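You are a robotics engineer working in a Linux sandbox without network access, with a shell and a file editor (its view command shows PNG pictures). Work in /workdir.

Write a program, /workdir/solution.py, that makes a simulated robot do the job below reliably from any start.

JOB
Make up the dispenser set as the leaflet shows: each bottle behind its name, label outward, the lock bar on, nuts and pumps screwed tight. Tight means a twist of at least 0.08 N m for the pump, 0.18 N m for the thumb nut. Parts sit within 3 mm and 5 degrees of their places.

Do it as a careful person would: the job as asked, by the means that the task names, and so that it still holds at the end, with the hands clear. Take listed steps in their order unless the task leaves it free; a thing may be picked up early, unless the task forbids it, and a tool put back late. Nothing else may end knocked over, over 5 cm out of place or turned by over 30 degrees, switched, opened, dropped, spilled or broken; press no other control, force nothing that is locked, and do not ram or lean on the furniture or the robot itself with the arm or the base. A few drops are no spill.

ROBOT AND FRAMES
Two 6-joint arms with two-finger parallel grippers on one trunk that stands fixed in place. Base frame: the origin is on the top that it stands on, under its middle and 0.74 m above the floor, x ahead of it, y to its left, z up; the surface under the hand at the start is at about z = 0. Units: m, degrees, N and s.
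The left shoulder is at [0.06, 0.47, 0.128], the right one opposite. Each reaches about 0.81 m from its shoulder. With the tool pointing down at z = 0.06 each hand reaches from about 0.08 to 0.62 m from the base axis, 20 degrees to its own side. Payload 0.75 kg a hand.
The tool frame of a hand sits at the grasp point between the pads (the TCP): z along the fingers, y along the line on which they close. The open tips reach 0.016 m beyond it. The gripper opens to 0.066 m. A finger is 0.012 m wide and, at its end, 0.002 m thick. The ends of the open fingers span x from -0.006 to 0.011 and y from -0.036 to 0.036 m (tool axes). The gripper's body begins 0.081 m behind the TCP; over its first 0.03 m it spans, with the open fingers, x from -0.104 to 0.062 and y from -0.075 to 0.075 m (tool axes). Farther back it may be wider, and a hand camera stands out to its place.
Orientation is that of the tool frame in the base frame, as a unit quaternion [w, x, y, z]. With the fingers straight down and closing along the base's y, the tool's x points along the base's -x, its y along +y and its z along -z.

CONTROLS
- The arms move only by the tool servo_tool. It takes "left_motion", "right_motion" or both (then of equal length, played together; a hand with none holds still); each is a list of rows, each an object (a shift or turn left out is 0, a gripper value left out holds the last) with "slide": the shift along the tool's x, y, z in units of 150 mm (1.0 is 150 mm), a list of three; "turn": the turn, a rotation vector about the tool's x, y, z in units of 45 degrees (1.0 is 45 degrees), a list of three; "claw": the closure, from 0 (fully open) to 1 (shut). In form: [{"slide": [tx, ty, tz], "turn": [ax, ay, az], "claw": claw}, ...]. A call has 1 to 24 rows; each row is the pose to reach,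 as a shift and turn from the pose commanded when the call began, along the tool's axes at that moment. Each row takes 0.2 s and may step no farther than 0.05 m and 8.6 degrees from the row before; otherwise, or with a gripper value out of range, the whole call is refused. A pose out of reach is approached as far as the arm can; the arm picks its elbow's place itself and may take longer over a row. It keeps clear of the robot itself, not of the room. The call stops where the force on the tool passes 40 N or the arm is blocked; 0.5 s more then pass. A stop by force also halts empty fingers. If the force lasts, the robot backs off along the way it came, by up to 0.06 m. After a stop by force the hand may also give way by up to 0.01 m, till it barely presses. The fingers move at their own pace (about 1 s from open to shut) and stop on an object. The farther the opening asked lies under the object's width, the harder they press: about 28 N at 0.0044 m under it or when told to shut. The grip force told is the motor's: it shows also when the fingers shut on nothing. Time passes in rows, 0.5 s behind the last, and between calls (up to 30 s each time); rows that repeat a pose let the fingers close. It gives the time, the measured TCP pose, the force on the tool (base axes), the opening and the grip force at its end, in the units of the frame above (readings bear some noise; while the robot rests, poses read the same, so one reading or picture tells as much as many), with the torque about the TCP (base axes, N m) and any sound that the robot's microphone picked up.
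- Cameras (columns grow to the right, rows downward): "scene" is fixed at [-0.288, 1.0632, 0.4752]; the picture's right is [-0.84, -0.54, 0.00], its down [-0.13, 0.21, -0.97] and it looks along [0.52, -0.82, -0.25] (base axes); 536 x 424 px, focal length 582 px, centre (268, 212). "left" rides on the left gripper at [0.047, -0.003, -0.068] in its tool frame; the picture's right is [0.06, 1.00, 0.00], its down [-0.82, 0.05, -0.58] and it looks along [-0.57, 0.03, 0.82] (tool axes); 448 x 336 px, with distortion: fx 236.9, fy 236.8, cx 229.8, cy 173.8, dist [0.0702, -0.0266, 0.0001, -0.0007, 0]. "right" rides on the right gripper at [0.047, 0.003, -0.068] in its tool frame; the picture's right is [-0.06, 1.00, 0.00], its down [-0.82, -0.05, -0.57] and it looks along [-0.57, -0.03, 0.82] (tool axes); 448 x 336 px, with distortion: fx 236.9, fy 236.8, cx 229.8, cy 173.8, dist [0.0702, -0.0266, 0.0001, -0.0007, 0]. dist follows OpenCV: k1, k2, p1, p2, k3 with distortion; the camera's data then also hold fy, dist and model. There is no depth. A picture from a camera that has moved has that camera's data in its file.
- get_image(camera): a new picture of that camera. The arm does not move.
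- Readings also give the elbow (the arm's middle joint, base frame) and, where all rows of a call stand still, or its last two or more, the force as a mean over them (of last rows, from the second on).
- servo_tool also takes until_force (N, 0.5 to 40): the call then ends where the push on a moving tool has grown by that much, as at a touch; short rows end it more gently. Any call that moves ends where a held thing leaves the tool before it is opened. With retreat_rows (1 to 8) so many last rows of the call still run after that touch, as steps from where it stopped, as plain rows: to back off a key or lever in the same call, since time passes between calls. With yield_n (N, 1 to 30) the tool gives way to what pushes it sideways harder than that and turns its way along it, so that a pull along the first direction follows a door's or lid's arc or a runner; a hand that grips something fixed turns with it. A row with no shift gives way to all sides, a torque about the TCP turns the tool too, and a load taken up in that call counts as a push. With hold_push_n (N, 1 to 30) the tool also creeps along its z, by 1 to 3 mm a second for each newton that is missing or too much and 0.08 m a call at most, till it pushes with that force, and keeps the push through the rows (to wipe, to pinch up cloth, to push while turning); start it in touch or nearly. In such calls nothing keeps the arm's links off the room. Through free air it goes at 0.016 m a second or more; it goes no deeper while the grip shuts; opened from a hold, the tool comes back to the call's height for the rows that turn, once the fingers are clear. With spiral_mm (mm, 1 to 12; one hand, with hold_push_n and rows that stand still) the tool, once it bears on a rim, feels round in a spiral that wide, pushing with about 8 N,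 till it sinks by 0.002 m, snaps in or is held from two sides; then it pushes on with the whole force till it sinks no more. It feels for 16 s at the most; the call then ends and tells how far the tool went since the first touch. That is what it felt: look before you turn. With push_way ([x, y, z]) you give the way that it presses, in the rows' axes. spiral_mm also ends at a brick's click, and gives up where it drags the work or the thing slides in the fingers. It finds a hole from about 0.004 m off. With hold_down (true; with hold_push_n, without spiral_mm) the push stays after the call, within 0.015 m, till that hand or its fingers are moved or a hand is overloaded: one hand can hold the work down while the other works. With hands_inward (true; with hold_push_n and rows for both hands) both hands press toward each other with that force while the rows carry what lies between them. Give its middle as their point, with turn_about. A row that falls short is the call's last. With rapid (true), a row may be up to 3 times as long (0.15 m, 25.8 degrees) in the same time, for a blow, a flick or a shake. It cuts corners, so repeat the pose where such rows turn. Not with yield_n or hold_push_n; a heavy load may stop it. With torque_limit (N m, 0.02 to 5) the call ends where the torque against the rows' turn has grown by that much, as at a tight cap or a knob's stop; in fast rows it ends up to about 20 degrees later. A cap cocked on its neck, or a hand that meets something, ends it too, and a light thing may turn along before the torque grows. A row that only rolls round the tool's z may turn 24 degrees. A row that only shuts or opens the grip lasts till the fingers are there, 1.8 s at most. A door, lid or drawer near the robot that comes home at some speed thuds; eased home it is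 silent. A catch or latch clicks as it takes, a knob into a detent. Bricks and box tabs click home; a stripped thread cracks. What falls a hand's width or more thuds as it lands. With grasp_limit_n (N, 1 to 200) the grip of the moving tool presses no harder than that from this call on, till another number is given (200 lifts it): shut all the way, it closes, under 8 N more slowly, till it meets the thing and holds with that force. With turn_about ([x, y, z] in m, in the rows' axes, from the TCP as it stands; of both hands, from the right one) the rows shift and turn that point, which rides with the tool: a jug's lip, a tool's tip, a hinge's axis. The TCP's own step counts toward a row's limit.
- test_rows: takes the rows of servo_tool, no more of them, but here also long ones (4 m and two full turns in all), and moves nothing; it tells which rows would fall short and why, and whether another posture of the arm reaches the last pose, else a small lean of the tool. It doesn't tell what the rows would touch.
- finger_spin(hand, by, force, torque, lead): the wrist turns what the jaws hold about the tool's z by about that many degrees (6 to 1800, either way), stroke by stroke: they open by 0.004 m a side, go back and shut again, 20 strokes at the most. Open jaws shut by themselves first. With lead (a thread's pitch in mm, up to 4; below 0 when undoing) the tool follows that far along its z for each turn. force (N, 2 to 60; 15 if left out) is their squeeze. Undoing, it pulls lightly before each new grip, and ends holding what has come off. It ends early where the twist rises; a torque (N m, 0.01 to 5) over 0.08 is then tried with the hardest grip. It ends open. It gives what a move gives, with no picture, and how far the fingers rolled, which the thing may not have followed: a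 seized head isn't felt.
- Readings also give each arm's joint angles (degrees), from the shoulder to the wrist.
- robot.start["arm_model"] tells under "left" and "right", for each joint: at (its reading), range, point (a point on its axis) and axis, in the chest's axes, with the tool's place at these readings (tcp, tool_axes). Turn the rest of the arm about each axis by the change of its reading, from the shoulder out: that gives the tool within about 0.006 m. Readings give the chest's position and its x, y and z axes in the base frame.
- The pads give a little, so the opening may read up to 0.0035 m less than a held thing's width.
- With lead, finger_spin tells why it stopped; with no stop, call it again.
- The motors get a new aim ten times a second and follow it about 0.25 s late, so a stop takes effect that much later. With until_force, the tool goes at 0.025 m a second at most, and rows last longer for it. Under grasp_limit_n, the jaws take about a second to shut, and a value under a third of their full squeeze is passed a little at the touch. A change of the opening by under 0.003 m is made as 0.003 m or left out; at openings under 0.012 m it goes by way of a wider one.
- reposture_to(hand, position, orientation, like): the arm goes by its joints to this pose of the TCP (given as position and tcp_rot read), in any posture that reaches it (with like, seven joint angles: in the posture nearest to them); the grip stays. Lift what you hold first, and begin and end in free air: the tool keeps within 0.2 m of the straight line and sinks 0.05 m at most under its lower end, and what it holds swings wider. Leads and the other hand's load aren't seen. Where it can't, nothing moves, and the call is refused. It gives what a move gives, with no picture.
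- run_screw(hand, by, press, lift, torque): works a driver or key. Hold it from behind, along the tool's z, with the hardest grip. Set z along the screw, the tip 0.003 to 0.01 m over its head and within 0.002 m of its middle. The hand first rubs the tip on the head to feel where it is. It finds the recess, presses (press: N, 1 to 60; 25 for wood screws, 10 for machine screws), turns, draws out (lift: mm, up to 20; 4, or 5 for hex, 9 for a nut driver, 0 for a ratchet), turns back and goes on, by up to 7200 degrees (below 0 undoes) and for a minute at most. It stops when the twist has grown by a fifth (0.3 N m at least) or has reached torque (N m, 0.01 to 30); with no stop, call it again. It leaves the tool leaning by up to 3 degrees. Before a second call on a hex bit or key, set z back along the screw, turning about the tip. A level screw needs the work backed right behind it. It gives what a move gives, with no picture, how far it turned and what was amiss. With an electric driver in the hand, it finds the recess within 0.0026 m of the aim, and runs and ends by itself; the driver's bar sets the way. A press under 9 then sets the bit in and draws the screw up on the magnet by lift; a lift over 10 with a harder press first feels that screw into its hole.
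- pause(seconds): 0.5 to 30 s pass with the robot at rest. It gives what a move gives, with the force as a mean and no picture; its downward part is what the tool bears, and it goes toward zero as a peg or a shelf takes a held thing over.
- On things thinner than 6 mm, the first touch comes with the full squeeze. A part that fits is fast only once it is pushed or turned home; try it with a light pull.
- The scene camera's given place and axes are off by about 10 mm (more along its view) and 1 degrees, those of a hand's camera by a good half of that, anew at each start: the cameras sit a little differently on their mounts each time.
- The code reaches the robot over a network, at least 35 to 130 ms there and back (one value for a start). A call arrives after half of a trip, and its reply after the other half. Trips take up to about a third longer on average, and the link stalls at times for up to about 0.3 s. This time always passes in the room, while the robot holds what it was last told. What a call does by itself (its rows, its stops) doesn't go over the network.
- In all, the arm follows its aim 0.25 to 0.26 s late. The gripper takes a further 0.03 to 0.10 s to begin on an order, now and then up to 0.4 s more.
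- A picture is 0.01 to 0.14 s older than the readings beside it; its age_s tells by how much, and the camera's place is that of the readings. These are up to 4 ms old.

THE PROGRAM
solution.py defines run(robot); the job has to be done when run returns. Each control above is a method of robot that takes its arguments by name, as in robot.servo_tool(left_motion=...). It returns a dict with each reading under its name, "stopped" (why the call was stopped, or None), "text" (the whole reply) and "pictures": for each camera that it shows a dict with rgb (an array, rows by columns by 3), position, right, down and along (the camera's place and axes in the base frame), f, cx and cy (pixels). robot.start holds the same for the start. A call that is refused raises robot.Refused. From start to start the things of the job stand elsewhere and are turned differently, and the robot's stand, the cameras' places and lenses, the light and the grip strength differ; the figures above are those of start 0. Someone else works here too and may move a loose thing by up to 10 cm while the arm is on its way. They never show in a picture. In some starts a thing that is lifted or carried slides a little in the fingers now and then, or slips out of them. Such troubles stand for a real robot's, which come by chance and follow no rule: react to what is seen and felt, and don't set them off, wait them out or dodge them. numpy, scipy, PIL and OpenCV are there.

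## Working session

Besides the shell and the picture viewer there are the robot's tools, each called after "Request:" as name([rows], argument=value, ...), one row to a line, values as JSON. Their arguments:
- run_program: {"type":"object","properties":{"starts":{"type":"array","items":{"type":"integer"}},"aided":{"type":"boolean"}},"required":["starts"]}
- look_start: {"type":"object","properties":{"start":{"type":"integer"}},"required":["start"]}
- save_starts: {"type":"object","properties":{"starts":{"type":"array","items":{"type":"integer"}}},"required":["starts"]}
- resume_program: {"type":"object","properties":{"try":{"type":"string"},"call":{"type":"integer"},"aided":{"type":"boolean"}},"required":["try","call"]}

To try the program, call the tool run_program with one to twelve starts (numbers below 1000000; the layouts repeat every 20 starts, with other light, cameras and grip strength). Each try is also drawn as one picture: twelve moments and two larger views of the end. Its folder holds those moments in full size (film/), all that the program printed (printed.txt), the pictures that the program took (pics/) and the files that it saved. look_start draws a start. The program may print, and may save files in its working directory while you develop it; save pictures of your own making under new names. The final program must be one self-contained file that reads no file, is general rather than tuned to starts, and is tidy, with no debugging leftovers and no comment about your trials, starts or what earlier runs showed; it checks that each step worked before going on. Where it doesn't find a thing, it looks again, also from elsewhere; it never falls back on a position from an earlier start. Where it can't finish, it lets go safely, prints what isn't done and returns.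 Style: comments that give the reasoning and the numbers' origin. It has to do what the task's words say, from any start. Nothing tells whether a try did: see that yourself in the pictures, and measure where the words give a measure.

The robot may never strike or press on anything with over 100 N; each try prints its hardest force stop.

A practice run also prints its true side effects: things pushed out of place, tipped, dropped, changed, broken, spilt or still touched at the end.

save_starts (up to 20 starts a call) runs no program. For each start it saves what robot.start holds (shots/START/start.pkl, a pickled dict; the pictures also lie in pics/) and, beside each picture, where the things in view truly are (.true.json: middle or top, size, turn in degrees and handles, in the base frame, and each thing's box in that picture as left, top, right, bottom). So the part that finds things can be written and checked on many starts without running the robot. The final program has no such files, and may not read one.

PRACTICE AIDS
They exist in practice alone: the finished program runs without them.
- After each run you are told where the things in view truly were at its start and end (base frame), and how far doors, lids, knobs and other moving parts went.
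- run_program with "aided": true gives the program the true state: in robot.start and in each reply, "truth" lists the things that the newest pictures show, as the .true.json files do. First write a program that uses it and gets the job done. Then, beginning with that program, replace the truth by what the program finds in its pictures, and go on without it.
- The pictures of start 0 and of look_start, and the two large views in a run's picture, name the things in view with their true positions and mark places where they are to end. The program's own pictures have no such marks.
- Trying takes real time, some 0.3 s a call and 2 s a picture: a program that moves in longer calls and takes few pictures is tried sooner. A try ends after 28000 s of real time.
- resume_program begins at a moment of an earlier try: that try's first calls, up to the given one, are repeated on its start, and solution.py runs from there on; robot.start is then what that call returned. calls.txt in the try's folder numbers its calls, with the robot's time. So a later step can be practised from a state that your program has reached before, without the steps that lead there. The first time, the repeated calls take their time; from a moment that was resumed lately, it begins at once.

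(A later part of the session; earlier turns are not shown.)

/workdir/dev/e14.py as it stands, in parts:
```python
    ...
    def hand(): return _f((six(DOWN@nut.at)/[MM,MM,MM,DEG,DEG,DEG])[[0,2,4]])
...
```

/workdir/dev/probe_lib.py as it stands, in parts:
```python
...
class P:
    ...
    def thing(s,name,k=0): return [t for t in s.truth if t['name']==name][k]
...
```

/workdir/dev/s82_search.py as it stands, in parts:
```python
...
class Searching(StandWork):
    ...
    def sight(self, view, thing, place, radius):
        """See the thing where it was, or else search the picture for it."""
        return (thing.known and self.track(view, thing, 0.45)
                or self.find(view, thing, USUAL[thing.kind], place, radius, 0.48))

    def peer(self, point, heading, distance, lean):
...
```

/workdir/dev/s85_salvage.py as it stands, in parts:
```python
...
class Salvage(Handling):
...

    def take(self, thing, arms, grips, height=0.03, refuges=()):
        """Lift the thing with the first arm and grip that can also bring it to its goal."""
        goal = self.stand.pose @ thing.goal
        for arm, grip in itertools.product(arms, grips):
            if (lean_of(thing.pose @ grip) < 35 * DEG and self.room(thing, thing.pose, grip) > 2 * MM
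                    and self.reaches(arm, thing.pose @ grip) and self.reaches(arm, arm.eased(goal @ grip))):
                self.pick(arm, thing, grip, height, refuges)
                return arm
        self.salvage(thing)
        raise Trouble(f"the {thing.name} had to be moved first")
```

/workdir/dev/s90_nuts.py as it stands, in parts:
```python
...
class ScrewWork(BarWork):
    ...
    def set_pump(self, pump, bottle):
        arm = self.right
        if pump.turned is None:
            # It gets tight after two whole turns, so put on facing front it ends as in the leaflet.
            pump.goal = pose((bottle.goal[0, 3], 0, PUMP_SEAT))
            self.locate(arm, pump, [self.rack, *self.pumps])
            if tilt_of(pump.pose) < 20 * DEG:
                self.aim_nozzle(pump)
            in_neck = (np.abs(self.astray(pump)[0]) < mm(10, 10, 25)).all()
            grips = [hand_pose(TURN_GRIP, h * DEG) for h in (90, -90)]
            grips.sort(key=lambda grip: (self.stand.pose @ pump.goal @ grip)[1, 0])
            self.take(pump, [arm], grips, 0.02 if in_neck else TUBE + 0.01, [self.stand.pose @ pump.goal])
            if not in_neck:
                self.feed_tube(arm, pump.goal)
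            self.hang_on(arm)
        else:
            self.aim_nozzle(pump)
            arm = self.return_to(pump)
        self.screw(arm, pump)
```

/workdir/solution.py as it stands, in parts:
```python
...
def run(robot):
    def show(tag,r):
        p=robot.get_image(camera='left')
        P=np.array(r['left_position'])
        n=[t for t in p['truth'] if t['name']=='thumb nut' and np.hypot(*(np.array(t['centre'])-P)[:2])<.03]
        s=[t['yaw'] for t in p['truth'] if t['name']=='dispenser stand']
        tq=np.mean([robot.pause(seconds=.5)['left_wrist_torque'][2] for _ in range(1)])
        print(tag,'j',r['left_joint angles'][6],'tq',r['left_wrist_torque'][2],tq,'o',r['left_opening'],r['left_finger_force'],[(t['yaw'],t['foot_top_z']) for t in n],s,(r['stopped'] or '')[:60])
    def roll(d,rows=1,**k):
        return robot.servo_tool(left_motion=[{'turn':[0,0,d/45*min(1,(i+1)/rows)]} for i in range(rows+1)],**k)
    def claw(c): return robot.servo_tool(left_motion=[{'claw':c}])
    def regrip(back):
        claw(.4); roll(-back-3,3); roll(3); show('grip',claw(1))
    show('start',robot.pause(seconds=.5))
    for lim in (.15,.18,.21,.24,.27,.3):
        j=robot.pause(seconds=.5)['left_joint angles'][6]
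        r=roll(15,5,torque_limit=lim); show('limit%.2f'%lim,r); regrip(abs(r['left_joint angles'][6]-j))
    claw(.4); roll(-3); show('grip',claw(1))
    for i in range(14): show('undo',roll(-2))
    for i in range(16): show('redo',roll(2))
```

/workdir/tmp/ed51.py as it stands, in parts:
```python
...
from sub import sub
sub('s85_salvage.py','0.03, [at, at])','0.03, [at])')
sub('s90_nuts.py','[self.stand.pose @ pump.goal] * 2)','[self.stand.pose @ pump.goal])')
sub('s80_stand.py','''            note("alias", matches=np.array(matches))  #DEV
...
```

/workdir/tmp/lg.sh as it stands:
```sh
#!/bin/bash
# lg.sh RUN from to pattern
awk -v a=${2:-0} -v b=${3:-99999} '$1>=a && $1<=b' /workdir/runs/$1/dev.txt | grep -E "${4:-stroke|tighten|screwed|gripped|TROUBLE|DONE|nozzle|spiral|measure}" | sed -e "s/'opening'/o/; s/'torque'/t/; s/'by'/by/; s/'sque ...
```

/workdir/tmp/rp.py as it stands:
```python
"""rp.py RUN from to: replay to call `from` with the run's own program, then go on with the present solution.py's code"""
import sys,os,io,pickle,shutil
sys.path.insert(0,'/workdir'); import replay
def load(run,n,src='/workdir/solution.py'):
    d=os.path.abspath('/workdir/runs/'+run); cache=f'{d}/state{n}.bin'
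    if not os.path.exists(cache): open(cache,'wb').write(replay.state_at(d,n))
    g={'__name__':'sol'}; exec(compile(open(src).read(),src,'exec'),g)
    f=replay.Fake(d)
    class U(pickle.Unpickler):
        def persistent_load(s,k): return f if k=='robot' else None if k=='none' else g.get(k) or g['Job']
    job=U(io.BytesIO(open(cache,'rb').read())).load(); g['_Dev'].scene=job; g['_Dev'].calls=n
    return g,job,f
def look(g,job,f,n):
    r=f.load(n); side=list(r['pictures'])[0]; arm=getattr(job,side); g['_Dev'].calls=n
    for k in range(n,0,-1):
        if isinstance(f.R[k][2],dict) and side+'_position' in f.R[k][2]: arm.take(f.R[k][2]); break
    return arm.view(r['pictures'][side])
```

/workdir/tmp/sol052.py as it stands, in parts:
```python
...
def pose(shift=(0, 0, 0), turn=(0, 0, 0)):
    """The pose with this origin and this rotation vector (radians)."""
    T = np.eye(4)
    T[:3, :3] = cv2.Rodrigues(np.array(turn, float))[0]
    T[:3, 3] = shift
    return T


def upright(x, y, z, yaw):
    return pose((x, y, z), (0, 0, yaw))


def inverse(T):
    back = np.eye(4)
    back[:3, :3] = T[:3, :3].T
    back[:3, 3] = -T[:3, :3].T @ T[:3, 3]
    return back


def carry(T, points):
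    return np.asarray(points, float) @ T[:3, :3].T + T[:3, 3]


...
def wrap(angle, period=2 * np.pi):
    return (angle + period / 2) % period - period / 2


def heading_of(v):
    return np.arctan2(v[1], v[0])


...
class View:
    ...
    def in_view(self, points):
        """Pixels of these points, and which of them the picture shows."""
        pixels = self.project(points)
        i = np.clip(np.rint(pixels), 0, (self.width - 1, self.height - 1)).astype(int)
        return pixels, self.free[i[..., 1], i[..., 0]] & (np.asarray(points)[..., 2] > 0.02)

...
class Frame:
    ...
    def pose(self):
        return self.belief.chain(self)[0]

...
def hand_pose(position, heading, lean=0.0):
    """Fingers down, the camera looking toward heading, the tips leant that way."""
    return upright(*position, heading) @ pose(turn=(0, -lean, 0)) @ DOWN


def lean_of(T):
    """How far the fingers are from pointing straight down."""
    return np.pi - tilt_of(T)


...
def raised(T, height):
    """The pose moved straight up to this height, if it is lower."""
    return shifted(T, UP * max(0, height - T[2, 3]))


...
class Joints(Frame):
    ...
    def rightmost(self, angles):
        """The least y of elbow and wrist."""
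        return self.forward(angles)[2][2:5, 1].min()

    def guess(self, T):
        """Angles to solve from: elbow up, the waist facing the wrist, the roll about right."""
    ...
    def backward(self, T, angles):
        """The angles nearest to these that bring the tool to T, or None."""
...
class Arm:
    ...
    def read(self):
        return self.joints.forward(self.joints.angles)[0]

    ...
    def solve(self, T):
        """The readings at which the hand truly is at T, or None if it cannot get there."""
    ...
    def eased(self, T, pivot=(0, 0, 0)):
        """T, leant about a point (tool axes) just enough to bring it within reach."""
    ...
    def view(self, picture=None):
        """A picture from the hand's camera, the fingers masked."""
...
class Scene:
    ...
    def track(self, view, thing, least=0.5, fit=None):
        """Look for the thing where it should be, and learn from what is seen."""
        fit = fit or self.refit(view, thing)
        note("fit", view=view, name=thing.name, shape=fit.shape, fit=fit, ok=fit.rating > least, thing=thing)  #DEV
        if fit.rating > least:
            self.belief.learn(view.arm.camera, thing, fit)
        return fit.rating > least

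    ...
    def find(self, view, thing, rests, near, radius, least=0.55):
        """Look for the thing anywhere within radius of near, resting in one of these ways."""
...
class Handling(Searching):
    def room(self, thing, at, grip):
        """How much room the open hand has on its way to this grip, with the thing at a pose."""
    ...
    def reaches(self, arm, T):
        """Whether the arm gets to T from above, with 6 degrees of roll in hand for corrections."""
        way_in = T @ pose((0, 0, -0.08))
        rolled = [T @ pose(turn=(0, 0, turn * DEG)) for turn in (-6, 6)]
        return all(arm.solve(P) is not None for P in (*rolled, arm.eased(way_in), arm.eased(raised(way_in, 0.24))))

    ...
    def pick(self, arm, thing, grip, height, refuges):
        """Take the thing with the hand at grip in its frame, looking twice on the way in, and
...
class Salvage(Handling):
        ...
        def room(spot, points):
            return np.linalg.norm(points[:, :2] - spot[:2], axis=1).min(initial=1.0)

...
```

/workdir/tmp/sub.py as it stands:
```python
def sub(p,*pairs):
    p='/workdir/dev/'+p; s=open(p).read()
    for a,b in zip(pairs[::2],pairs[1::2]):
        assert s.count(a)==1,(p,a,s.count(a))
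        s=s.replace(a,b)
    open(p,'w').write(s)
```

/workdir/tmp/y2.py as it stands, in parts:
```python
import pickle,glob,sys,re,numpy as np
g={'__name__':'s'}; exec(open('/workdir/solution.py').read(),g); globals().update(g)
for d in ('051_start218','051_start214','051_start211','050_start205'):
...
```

```bash
cd /workdir && head -14 runs/055_start225/printed.txt
```

```text
start j -51.0 tq 0.05 0.03 o 0.0245 22.3 [(-92.0, [0.116, 0.135])] [-167.0] 
limit0.15 j -54.6 tq -0.13 -0.09 o 0.0245 22.2 [(-95.0, [0.116, 0.135])] [-167.0] stopped in row 3 (left hand): the torque grew by the amount 
grip j -50.1 tq -0.02 0.01 o 0.0245 22.2 [(-95.0, [0.116, 0.135])] [-167.0] 
limit0.18 j -54.0 tq -0.15 -0.07 o 0.0245 21.8 [(-95.0, [0.116, 0.135])] [-167.0] stopped in row 3 (left hand): the torque grew by the amount 
grip j -49.3 tq 0.04 0.02 o 0.0245 21.6 [(-95.0, [0.116, 0.135])] [-167.0] 
limit0.21 j -63.7 tq 0.23 0.2 o 0.0251 21.9 [(-95.0, [0.116, 0.135])] [-167.0] 
grip j -49.8 tq 0.03 0.03 o 0.0245 22.0 [(-96.0, [0.116, 0.135])] [-167.0] 
limit0.24 j -64.1 tq 0.2 0.21 o 0.0251 22.4 [(-96.0, [0.116, 0.135])] [-167.0] 
grip j -50.6 tq 0.07 0.03 o 0.0245 22.2 [(-96.0, [0.116, 0.135])] [-167.0] 
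limit0.27 j -65.1 tq 0.2 0.15 o 0.0251 21.7 [(-96.0, [0.116, 0.135])] [-167.0] 
grip j -51.2 tq 0.06 0.05 o 0.0245 22.1 [(-96.0, [0.116, 0.135])] [-167.0] 
limit0.30 j -65.3 tq 0.22 0.19 o 0.0251 22.3 [(-97.0, [0.116, 0.135])] [-167.0] 
grip j -52.0 tq 0.09 0.08 o 0.0245 22.0 [(-97.0, [0.116, 0.135])] [-167.0] 
grip j -49.6 tq -0.14 -0.12 o 0.0245 22.3 [(-97.0, [0.116, 0.135])] [-167.0] 
```

```bash
cd /workdir && python3 - <<'EOF'
s=open('solution.py').read()
s=s[:s.index("    show('start'")]
s=s.replace("        tq=np.mean([robot.pause(seconds=.5)['left_wrist_torque'][2] for _ in range(1)])\n","").replace(",tq,'o'",",'o'").replace("[(t['yaw'],t['foot_top_z']) for t in n],s,","[t['yaw'] for t in n],").replace(",r['left_finger_force']","")
s+='''    show('start',robot.pause(seconds=.5))
    for i in range(30): show('on',roll(1.5))
'''
open('solution.py','w').write(s)
EOF
```

```text
(no output)
```

Request:
resume_program(try="052_start225", call=355, aided=true)

```text
start 225: the program ran to its end; ended at 636 s after 62 calls; force stops 0; side effects: soap nut1 is still touched; picture: runs/056_start225/film.png
truly, at the start (base frame, m): dispenser stand middle [0.327, 0.06, 0.064], turned 169.0 degrees; shampoo bottle middle [0.361, 0.368, 0.068], turned -97.0 degrees; conditioner bottle middle [0.46, 0.357, 0.068], turned -97.0 degrees; body wash bottle middle [0.261, 0.38, 0.068], turned -97.0 degrees; lock bar middle [0.371, -0.197, 0.024], turned -8.0 degrees; pump middle [0.268, -0.273, 0.074], turned -98.0 degrees; pump middle [0.352, -0.285, 0.074], turned -98.0 degrees; pump middle [0.436, -0.297, 0.074], turned -98.0 degrees; thumb nut middle [0.301, 0.29, 0.016], turned -7.0 degrees; thumb nut middle [0.4, 0.278, 0.016], turned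 -7.0 degrees; blue bottle tray middle [0.357, 0.334, 0.007], turned -97.0 degrees; blue pump tray middle [0.365, -0.241, 0.047], turned -98.0 degrees; dispenser leaflet middle [0.673, -0.012, 0.133], turned -93.0 degrees
truly, at the end (base frame, m): dispenser stand middle [0.228, -0.008, 0.064], turned -167.0 degrees; shampoo bottle middle [0.292, 0.007, 0.074], turned -167.0 degrees; conditioner bottle middle [0.228, -0.008, 0.074], turned -167.0 degrees; body wash bottle middle [0.163, -0.022, 0.074], turned -167.0 degrees; lock bar middle [0.228, -0.006, 0.112], turned 13.0 degrees; pump middle [0.268, -0.273, 0.074], turned -98.0 degrees; pump middle [0.352, -0.285, 0.074], turned -98.0 degrees; pump middle [0.436, -0.297, 0.074], turned -98.0 degrees; thumb nut middle [0.301, 0.29, 0.016], turned -7.0 degrees; thumb nut middle [0.347, 0.019, 0.125], turned -95.0 degrees; blue pump tray middle [0.365, -0.241, 0.047], turned -98.0 degrees; dispenser leaflet middle [0.673, -0.012, 0.133], turned -93.0 degrees; blue bottle tray middle [0.357, 0.333, 0.007], turned -97.0 degrees
start j -15.2 tq 0.11 o 0.0245 [-56.0] 
on j -17.0 tq 0.07 o 0.0245 [-58.0] 
on j -18.4 tq 0.11 o 0.0245 [-59.0] 
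on j -19.9 tq 0.09 o 0.0245 [-61.0] 
on j -21.4 tq 0.04 o 0.0245 [-62.0] 
on j -23.0 tq 0.09 o 0.0245 [-64.0] 
on j -24.4 tq 0.11 o 0.0245 [-65.0] 
on j -25.9 tq 0.06 o 0.0245 [-67.0] 
on j -27.4 tq 0.09 o 0.0245 [-68.0] 
on j -28.9 tq 0.14 o 0.0245 [-70.0] 
on j -30.4 tq 0.1 o 0.0245 [-71.0] 
on j -32.2 tq 0.12 o 0.0245 [-73.0] 
on j -33.4 tq 0.11 o 0.0245 [-74.0] 
on j -34.9 tq 0.15 o 0.0245 [-76.0] 
on j -36.6 tq 0.17 o 0.0245 [-77.0] 
on j -37.8 tq 0.13 o 0.0245 [-79.0] 
on j -39.6 tq 0.16 o 0.0245 [-80.0] 
on j -40.7 tq 0.2 o 0.0245 [-81.0] 
on j -42.4 tq 0.21 o 0.0245 [-83.0] 
on j -44.0 tq 0.18 o 0.0245 [-85.0] 
on j -45.4 tq 0.24 o 0.0245 [-86.0] 
on j -47.0 tq 0.23 o 0.0245 [-87.0] 
on j -48.3 tq 0.25 o 0.0245 [-89.0] 
on j -49.9 tq 0.26 o 0.0245 [-90.0] 
on j -51.3 tq 0.31 o 0.0245 [-91.0] 
on j -52.9 tq 0.3 o 0.0245 [-92.0] 
on j -54.3 tq 0.3 o 0.0245 [-93.0] 
on j -55.8 tq 0.33 o 0.0245 [-94.0] 
on j -57.3 tq 0.31 o 0.0245 [-95.0] 
on j -58.9 tq 0.28 o 0.0247 [-95.0] 
on j -60.4 tq 0.27 o 0.0249 [-95.0]
```

```bash
cd /workdir && python3 build.py && bash tmp/lg.sh 052_start223 10 45 " go |trouble|dragged|berth|stand" 200; bash tmp/lg.sh 052_start226 440 452 "OK|BAD|nozzle|salvage|unreach" 260;  bash tmp/lg.sh 052_start224 720 731 "OK|BAD|nozzle|salvage|unreach" 260
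```

```text
2503 lines
 10    r OK  stand r0.84 m0.84 n452 c0.00 s1 [357.5 52.2 1.5] yaw 3.8 tilt 0.8
 11 r go [401.1 -45.2 227.4] hd 115 lean 17 off [0.4 -0.9 0.4] [-0.1 -0.1 0.2] F [-7.8 -6.7 -5.7] lag [-0.0 0.3 -0.2 0.2 -0.1 -0.1] mv [-13.9 26.1 -31.0 16.1 13.0 -65.1] 
 12    r OK  stand r0.85 m0.86 n506 c0.00 s1 [357.8 49.8 0.9] yaw 3.4 tilt 0.3
 13 r go [264.9 23.0 230.8] hd 15 lean 15 off [-0.0 1.1 -6.0] [-0.8 -0.1 0.0] F [2.5 6.9 1.0] lag [-0.1 -1.1 0.4 0.3 -0.1 0.3] mv [26.9 -5.7 10.3 -29.2 -5.7 120.4] 
 14    r OK  stand r0.82 m0.83 n331 c0.00 s2 [357.6 47.4 0.3] yaw 3.7 tilt 0.4
 14 berth {goal: [215.0 0.0 0.0] yaw 10.0 tilt 0.0, spare: 0.0181}
 15 r go [330.0 -320.0 240.0] hd -0 lean 0 off [-2.8 0.6 -1.5] [0.7 0.1 0.1] F [3.8 2.7 0.4] lag [-0.0 0.2 -0.5 -0.5 0.5 -0.2] mv [-43.4 -44.0 57.4 13.8 -5.8 -26.2] 
 16 l go [238.8 41.5 170.0] hd -0 lean 0 off [0.9 2.6 -3.1] [0.1 -0.5 0.1] F [-2.3 8.1 -2.7] lag [0.1 0.8 -1.6 0.4 0.8 0.2] mv [38.1 30.7 -25.7 -0.9 -5.1 39.4] 
 17    l OK  stand r0.68 m0.68 n529 c0.00 s2 [358.9 48.1 -0.6] yaw 3.4 tilt 0.2
 18 l go [238.5 40.8 75.0] hd -0 lean 0 off [2.6 0.4 -0.5] [0.2 -0.4 0.3] F [0.8 -2.6 2.5] lag [0.1 0.2 0.5 0.4 -0.1 -0.3] mv [-0.1 4.4 11.2 -0.1 -15.5 -0.1] 
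 19 l go [238.5 40.8 66.0] hd -0 lean 0 off [2.7 0.1 -0.2] [0.3 -0.3 -0.1] F [0.9 -1.8 3.0] lag [0.3 0.1 0.8 0.5 -0.4 -0.3] mv [-0.0 0.7 0.5 0.1 -1.1 -0.4] 
 20 l go [238.5 40.8 66.0] hd -0 lean 0 off [0.6 1.1 -3.0] [0.3 0.2 0.3] F [2.2 -5.7 -0.4] lag [0.3 -0.8 0.5 0.2 -0.2 0.3] mv [0.0 -0.0 0.6 0.5 -0.4 0.2] 
 21 l go [238.5 40.8 66.0] hd -0 lean 0 off [0.3 1.1 -2.8] [0.3 0.2 -0.2] F [-0.3 1.0 -2.8] lag [0.4 -0.9 -0.4 0.0 0.0 -0.0] mv [0.0 -0.0 0.0 -0.0 0.0 -0.4] 
 22 l go [238.5 40.8 66.0] hd -0 lean 0 off [-0.8 0.2 -0.1] [0.0 -0.3 0.2] F [1.1 -0.3 -2.3] lag [0.2 -0.7 -0.5 0.3 0.2 0.1] mv [0.3 -0.3 0.0 -0.3 -0.1 0.8] 
 24 l go [97.4 -21.2 66.0] hd -0 lean 0 off [35.4 5.8 -0.5] [0.4 -1.7 3.0] F [8.1 11.1 1.4] lag [3.7 0.2 -0.8 2.1 0.1 0.2] mv [14.5 5.2 -8.7 -1.5 3.7 17.8] 
 25 l go [65.5 -26.3 66.0] hd -0 lean 0 off [-1.9 1.8 -1.3] [0.2 -0.4 -0.4] F [0.0 -2.7 0.4] lag [0.1 -0.3 -0.0 0.2 0.0 -0.1] mv [7.5 0.7 -1.1 1.5 0.3 3.7] stopped in row 4 (left hand): the held thing
 27 dragged {at: [179.3 3.3 0.0] yaw 12.1 tilt 0.0}
 27 trouble {text: the left arm was stopped: stopped in row 4 (left hand): the held thing left the tool; the commanded pose i}
 28 l go [147.7 127.1 286.8] hd -76 lean 15 off [-2.9 -1.2 -6.9] [0.9 0.3 -0.2] F [0.1 -5.5 3.0] lag [-0.6 -1.1 -0.3 0.2 0.1 -0.7] mv [-13.5 -41.5 16.3 0.1 10.3 -89.1] 
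 29    l OK  find stand r0.83 m0.84 n440 c0.00 s1 [264.3 17.3 -0.8] yaw 16.2 tilt 0.2
 30 l go [294.8 67.5 244.5] hd -121 lean 5 off [-1.6 0.3 -9.7] [1.3 0.6 -0.2] F [-5.4 7.6 -5.4] lag [-0.3 -0.3 -1.4 0.4 0.2 -0.4] mv [-18.0 30.8 -32.4 4.1 14.7 -62.6] 
 31    l OK  stand r0.75 m0.75 n495 c0.00 s1 [264.7 15.8 0.5] yaw 16.2 tilt 0.2
 32 l go [330.0 320.0 240.0] hd -0 lean 0 off [0.6 -1.2 -5.2] [0.5 0.9 -0.2] F [5.2 -2.7 2.6] lag [-0.2 -1.3 0.3 -0.0 -0.2 0.4] mv [-28.9 -30.4 39.7 -4.3 -7.2 91.0] 
 33 r go [149.5 -17.2 170.0] hd 15 lean 0 off [0.1 0.4 -4.2] [-0.1 -0.4 -0.4] F [-0.5 -7.0 -1.7] lag [-0.1 0.2 -1.0 0.4 0.6 -0.3] mv [50.0 31.1 -26.3 -0.9 -4.5 35.8] 
 34    r OK  stand r0.78 m0.78 n569 c0.00 s1 [265.1 17.6 -0.4] yaw 16.2 tilt 0.2
 35 r go [149.6 -16.0 75.0] hd 15 lean 0 off [0.2 2.0 -1.5] [-0.2 -0.3 -0.0] F [-0.2 1.5 1.6] lag [-0.2 -0.2 1.0 0.4 -0.3 -0.3] mv [-0.0 4.6 10.8 -0.0 -15.1 -0.1] 
 36 r go [149.6 -16.0 66.0] hd 15 lean 0 off [0.0 1.4 -1.3] [0.0 -0.4 0.1] F [0.9 1.7 1.8] lag [-0.3 -0.1 0.6 0.5 0.1 -0.6] mv [0.0 0.3 1.3 -0.1 -1.8 -0.0] 
 38 r go [97.3 -20.5 66.0] hd 15 lean 0 off [35.5 -0.5 -2.6] [-0.1 -2.0 -3.3] F [11.5 8.4 -0.2] lag [3.6 -1.3 1.2 2.4 0.2 -0.3] mv [2.7 -1.6 2.9 -1.7 -1.7 6.7] 
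 39 r go [65.4 -20.2 66.0] hd 15 lean 0 off [29.7 -0.7 -3.6] [-0.6 -1.6 -3.0] F [9.6 4.0 0.7] lag [3.1 -1.2 0.9 2.0 -0.1 -0.4] mv [4.6 -0.3 0.6 0.4 0.3 4.2] 
 41 dragged {at: [210.7 8.1 -0.0] yaw 13.9 tilt 0.0}
 42 r go [172.3 -113.8 286.8] hd 73 lean 15 off [-1.0 2.1 -8.4] [-1.3 0.4 0.1] F [1.8 5.2 3.5] lag [-0.4 -1.4 0.1 0.2 -0.1 -0.6] mv [-13.2 -29.4 -1.1 1.3 16.1 -74.4] 
 43    r OK  stand r0.82 m0.84 n452 c0.00 s7 [232.1 11.2 0.1] yaw 13.0 tilt 0.2
 44 r go [330.0 -320.0 240.0] hd -0 lean 0 off [-5.2 -1.8 -6.0] [-0.2 0.8 0.1] F [-2.2 -1.5 -1.9] lag [-0.2 0.1 -1.3 -0.1 0.5 0.3] mv [-44.0 -4.5 12.2 0.2 6.8 28.7] 
 45 l go [346.6 38.2 170.0] hd -165 lean 0 off [-1.1 1.9 -11.2] [1.1 0.8 0.2] F [-6.5 9.5 -3.3] lag [0.2 -0.1 -1.7 0.1 0.6 -0.6] mv [27.1 43.5 -47.0 0.2 3.3 -137.4] 
445    r OK  pump rack r0.84 m0.87 n131 c0.00 s6 [365.0 -297.5 -7.5] yaw 177.5 tilt 0.2
445    r OK  pump r0.62 m0.67 n51 c0.00 s2 [451.6 -299.6 92.4] yaw -89.0 tilt 0.4
445    r OK  pump r0.58 m0.63 n41 c0.00 s0 [365.6 -296.5 90.9] yaw -92.4 tilt 0.6
445    r BAD pump r0.00 m0.00 n0 c0.00 s0 [279.8 -291.4 93.3] yaw -95.1 tilt 0.4
445    r OK  find pump r0.51 m0.56 n45 c0.90 s0 [472.0 -262.9 89.4] yaw 177.4 tilt 0.4
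447    r OK  pump r0.88 m0.92 n101 c0.00 s3 [451.9 -298.2 101.6] yaw -92.7 tilt 0.4
447 nozzle {turn: 168.0, best: 0.1995, other: 0.1782}
449    r OK  pump r0.84 m0.87 n89 c0.00 s0 [450.6 -297.2 100.2] yaw -92.5 tilt 0.4
449 nozzle {turn: 0.0, best: 0.9868, other: 0.1406}
449    r OK  pump r0.83 m0.87 n89 c0.00 s0 [450.6 -297.2 100.3] yaw -92.5 tilt 0.4
449 salvage {side: right, lean: 5.0, hand: [452.1 -296.9 121.5] yaw -152.5 tilt 4.7, to: [158.8 -12.0 134.2] yaw 10.6 tilt 0.2, then: [157.8 -10.9 155.4] yaw -49.4 tilt 4.8, room: 0.0086, ways: 106}
451    r OK  pump r0.74 m0.77 n110 c0.00 s0 [450.6 -298.4 99.9] yaw -92.5 tilt 0.1
727    r OK  pump rack r0.79 m0.83 n180 c0.00 s8 [373.1 -324.9 -10.0] yaw 12.0 tilt 0.4
727    r OK  pump r0.69 m0.74 n53 c0.00 s2 [454.8 -305.2 90.1] yaw -77.1 tilt 0.4
729    r OK  pump r0.74 m0.78 n88 c0.00 s1 [454.2 -303.8 97.9] yaw -77.9 tilt 0.2
729 nozzle {turn: 0.0, best: 0.9624, other: 0.1769}
729    r OK  pump r0.74 m0.77 n98 c0.00 s0 [454.1 -303.8 98.1] yaw -77.9 tilt 0.3
729 salvage {side: right, lean: 5.0, hand: [455.7 -303.7 119.0] yaw -167.9 tilt 4.9, to: [139.5 5.4 135.4] yaw -159.6 tilt 0.2, then: [140.0 4.1 156.6] yaw 110.4 tilt 5.2, room: 0.0086, ways: 179}
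731    r OK  pump r0.65 m0.68 n95 c0.00 s0 [453.6 -303.9 97.7] yaw -77.6 tilt 0.2
```

```bash
cd /workdir/tmp && cat > z2.py <<'EOF'
from rp import *
import numpy as np
g,job,f=load('052_start224',730); globals().update({k:v for k,v in g.items() if not k.startswith('__')})
pump=[p for p in job.pumps if not p.placed][0]; arm=job.right
print([(t.name,(t.pose[:3,3]*1000).round()) for t in job.things if t.known])
goal=job.stand.pose@pump.goal
for h in (90,-90):
    grip=hand_pose(TURN_GRIP,h*DEG)
    print(h,job.room(pump,pump.pose,grip),job.reaches(arm,pump.pose@grip),job.reaches(arm,arm.eased(goal@grip)), heading_of(-(pump.pose@grip)[:3,0])/DEG, heading_of(-(goal@grip)[:3,0])/DEG)
    for T in (pump.pose@grip, arm.eased(goal@grip)):
        way_in = T @ pose((0, 0, -0.08))
        for P in (T, arm.eased(way_in), arm.eased(raised(way_in, 0.24))):
            Q=P@inverse(arm.hand.at); a=arm.joints.backward(Q,arm.joints.guess(Q)); print('   ',(wrap(a-arm.joints.zeros)/DEG).round(),round(arm.joints.rightmost(a),3),arm.solve(P) is not None)
print(arm.joints.limits/DEG)
EOF
time python3 z2.py
```

```text
[('stand', array([205.,  11.,   1.])), ('pump', array([ 454., -304.,   98.])), ('pump rack', array([ 374., -326.,   -5.]))]
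90 0.008968913921390733 True False 12.138680514600392 -84.58087209600748
    [22. 16. 91.  1. 76. 13.] -0.416 True
    [22. 13. 79.  1. 90. 13.] -0.421 True
    [22. 13. 71.  1. 98. 13.] -0.42 True
    [ 80.  26.  71.   1.  86. 168.] -0.288 True
    [ 80.  26.  55.   1. 101. 168.] -0.286 True
    [ 80.  27.  50.   1. 105. 168.] -0.281 True
-90 0.008963178264550505 False True -167.8613194853996 95.41912790399253
    [  22.   16.   91.    1.   75. -167.] -0.416 True
    [  22.   13.   79.    1.   90. -167.] -0.421 True
    [  22.   13.   71.    1.   98. -167.] -0.42 True
    [ 80.  25.  71.   1.  86. -12.] -0.288 True
    [ 80.  26.  55.   1. 102. -12.] -0.286 True
    [ 80.  27.  50.   1. 106. -12.] -0.282 True
[[-175.  175.]
 [-104.   70.]
 [   2.  178.]
 [-175.  175.]
 [  12.  126.]
 [-175.  175.]]
real	1m40.830s
user	1m40.173s
sys	0m0.803s
```

```bash
cd /workdir && python3 - <<'EOF'
import sys; sys.path.insert(0,'/workdir/tmp')
from sub import sub
sub('s82_search.py','''        """See the thing where it was, or else search the picture for it."""
        return (thing.known and self.track(view, thing, 0.45)
                or self.find(view, thing, USUAL[thing.kind], place, radius, 0.48))
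''','''        """See the thing where it was. If that place is in view and empty, search the picture."""
        if thing.known and not view.in_view(carry(inverse(view.pose), thing.middle))[1]:
            return False
        return (thing.known and self.track(view, thing, 0.45)
                or self.find(view, thing, USUAL[thing.kind], place, radius, 0.48))
''')
sub('s85_salvage.py','''    def take(self, thing, arms, grips, height=0.03, refuges=()):
        """Lift the thing with the first arm and grip that can also bring it to its goal."""
        goal = self.stand.pose @ thing.goal
        for arm, grip in itertools.product(arms, grips):
            if (lean_of(thing.pose @ grip) < 35 * DEG and self.room(thing, thing.pose, grip) > 2 * MM
                    and self.reaches(arm, thing.pose @ grip) and self.reaches(arm, arm.eased(goal @ grip))):
                self.pick(arm, thing, grip, height, refuges)
''','''    def serves(self, arm, thing, grip):
        """Whether the arm can take the thing with this grip and also bring it to its goal."""
        here, there = thing.pose @ grip, self.stand.pose @ thing.goal @ grip
        return (lean_of(here) < 35 * DEG and self.room(thing, thing.pose, grip) > 2 * MM
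                and self.reaches(arm, here) and self.reaches(arm, arm.eased(there)))

    def take(self, thing, arms, grips, height=0.03, refuges=()):
        """Lift the thing with the first arm and grip that serve, and tell which arm that is."""
        for arm, grip in itertools.product(arms, grips):
            if self.serves(arm, thing, grip):
                self.pick(arm, thing, grip, height, refuges)
''')
sub('s90_nuts.py','''            grips.sort(key=lambda grip: (self.stand.pose @ pump.goal @ grip)[1, 0])
''','''            grips.sort(key=lambda grip: (self.stand.pose @ pump.goal @ grip)[1, 0])
            for yaw in (0, 20, -20):    # the wrist's roll may end just short of facing front
                pump.goal = upright(*pump.goal[:3, 3], yaw * DEG)
                if any(self.serves(arm, pump, grip) for grip in grips):
                    break
''')
EOF
python3 build.py final; awk 'length>110' solution.py | wc -l; awk 'length>120 {print FILENAME": "FNR": "length}' solution.py; python3 -m pyflakes solution.py 2>&1 | head; python3 -m pycodestyle --version; python3 build.py
```

```text
2407 lines
31
solution.py: 1241: 124
solution.py: 2100: 126
python3.13: No module named pyflakes
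2513 lines
python3.13: No module named pycodestyle
```

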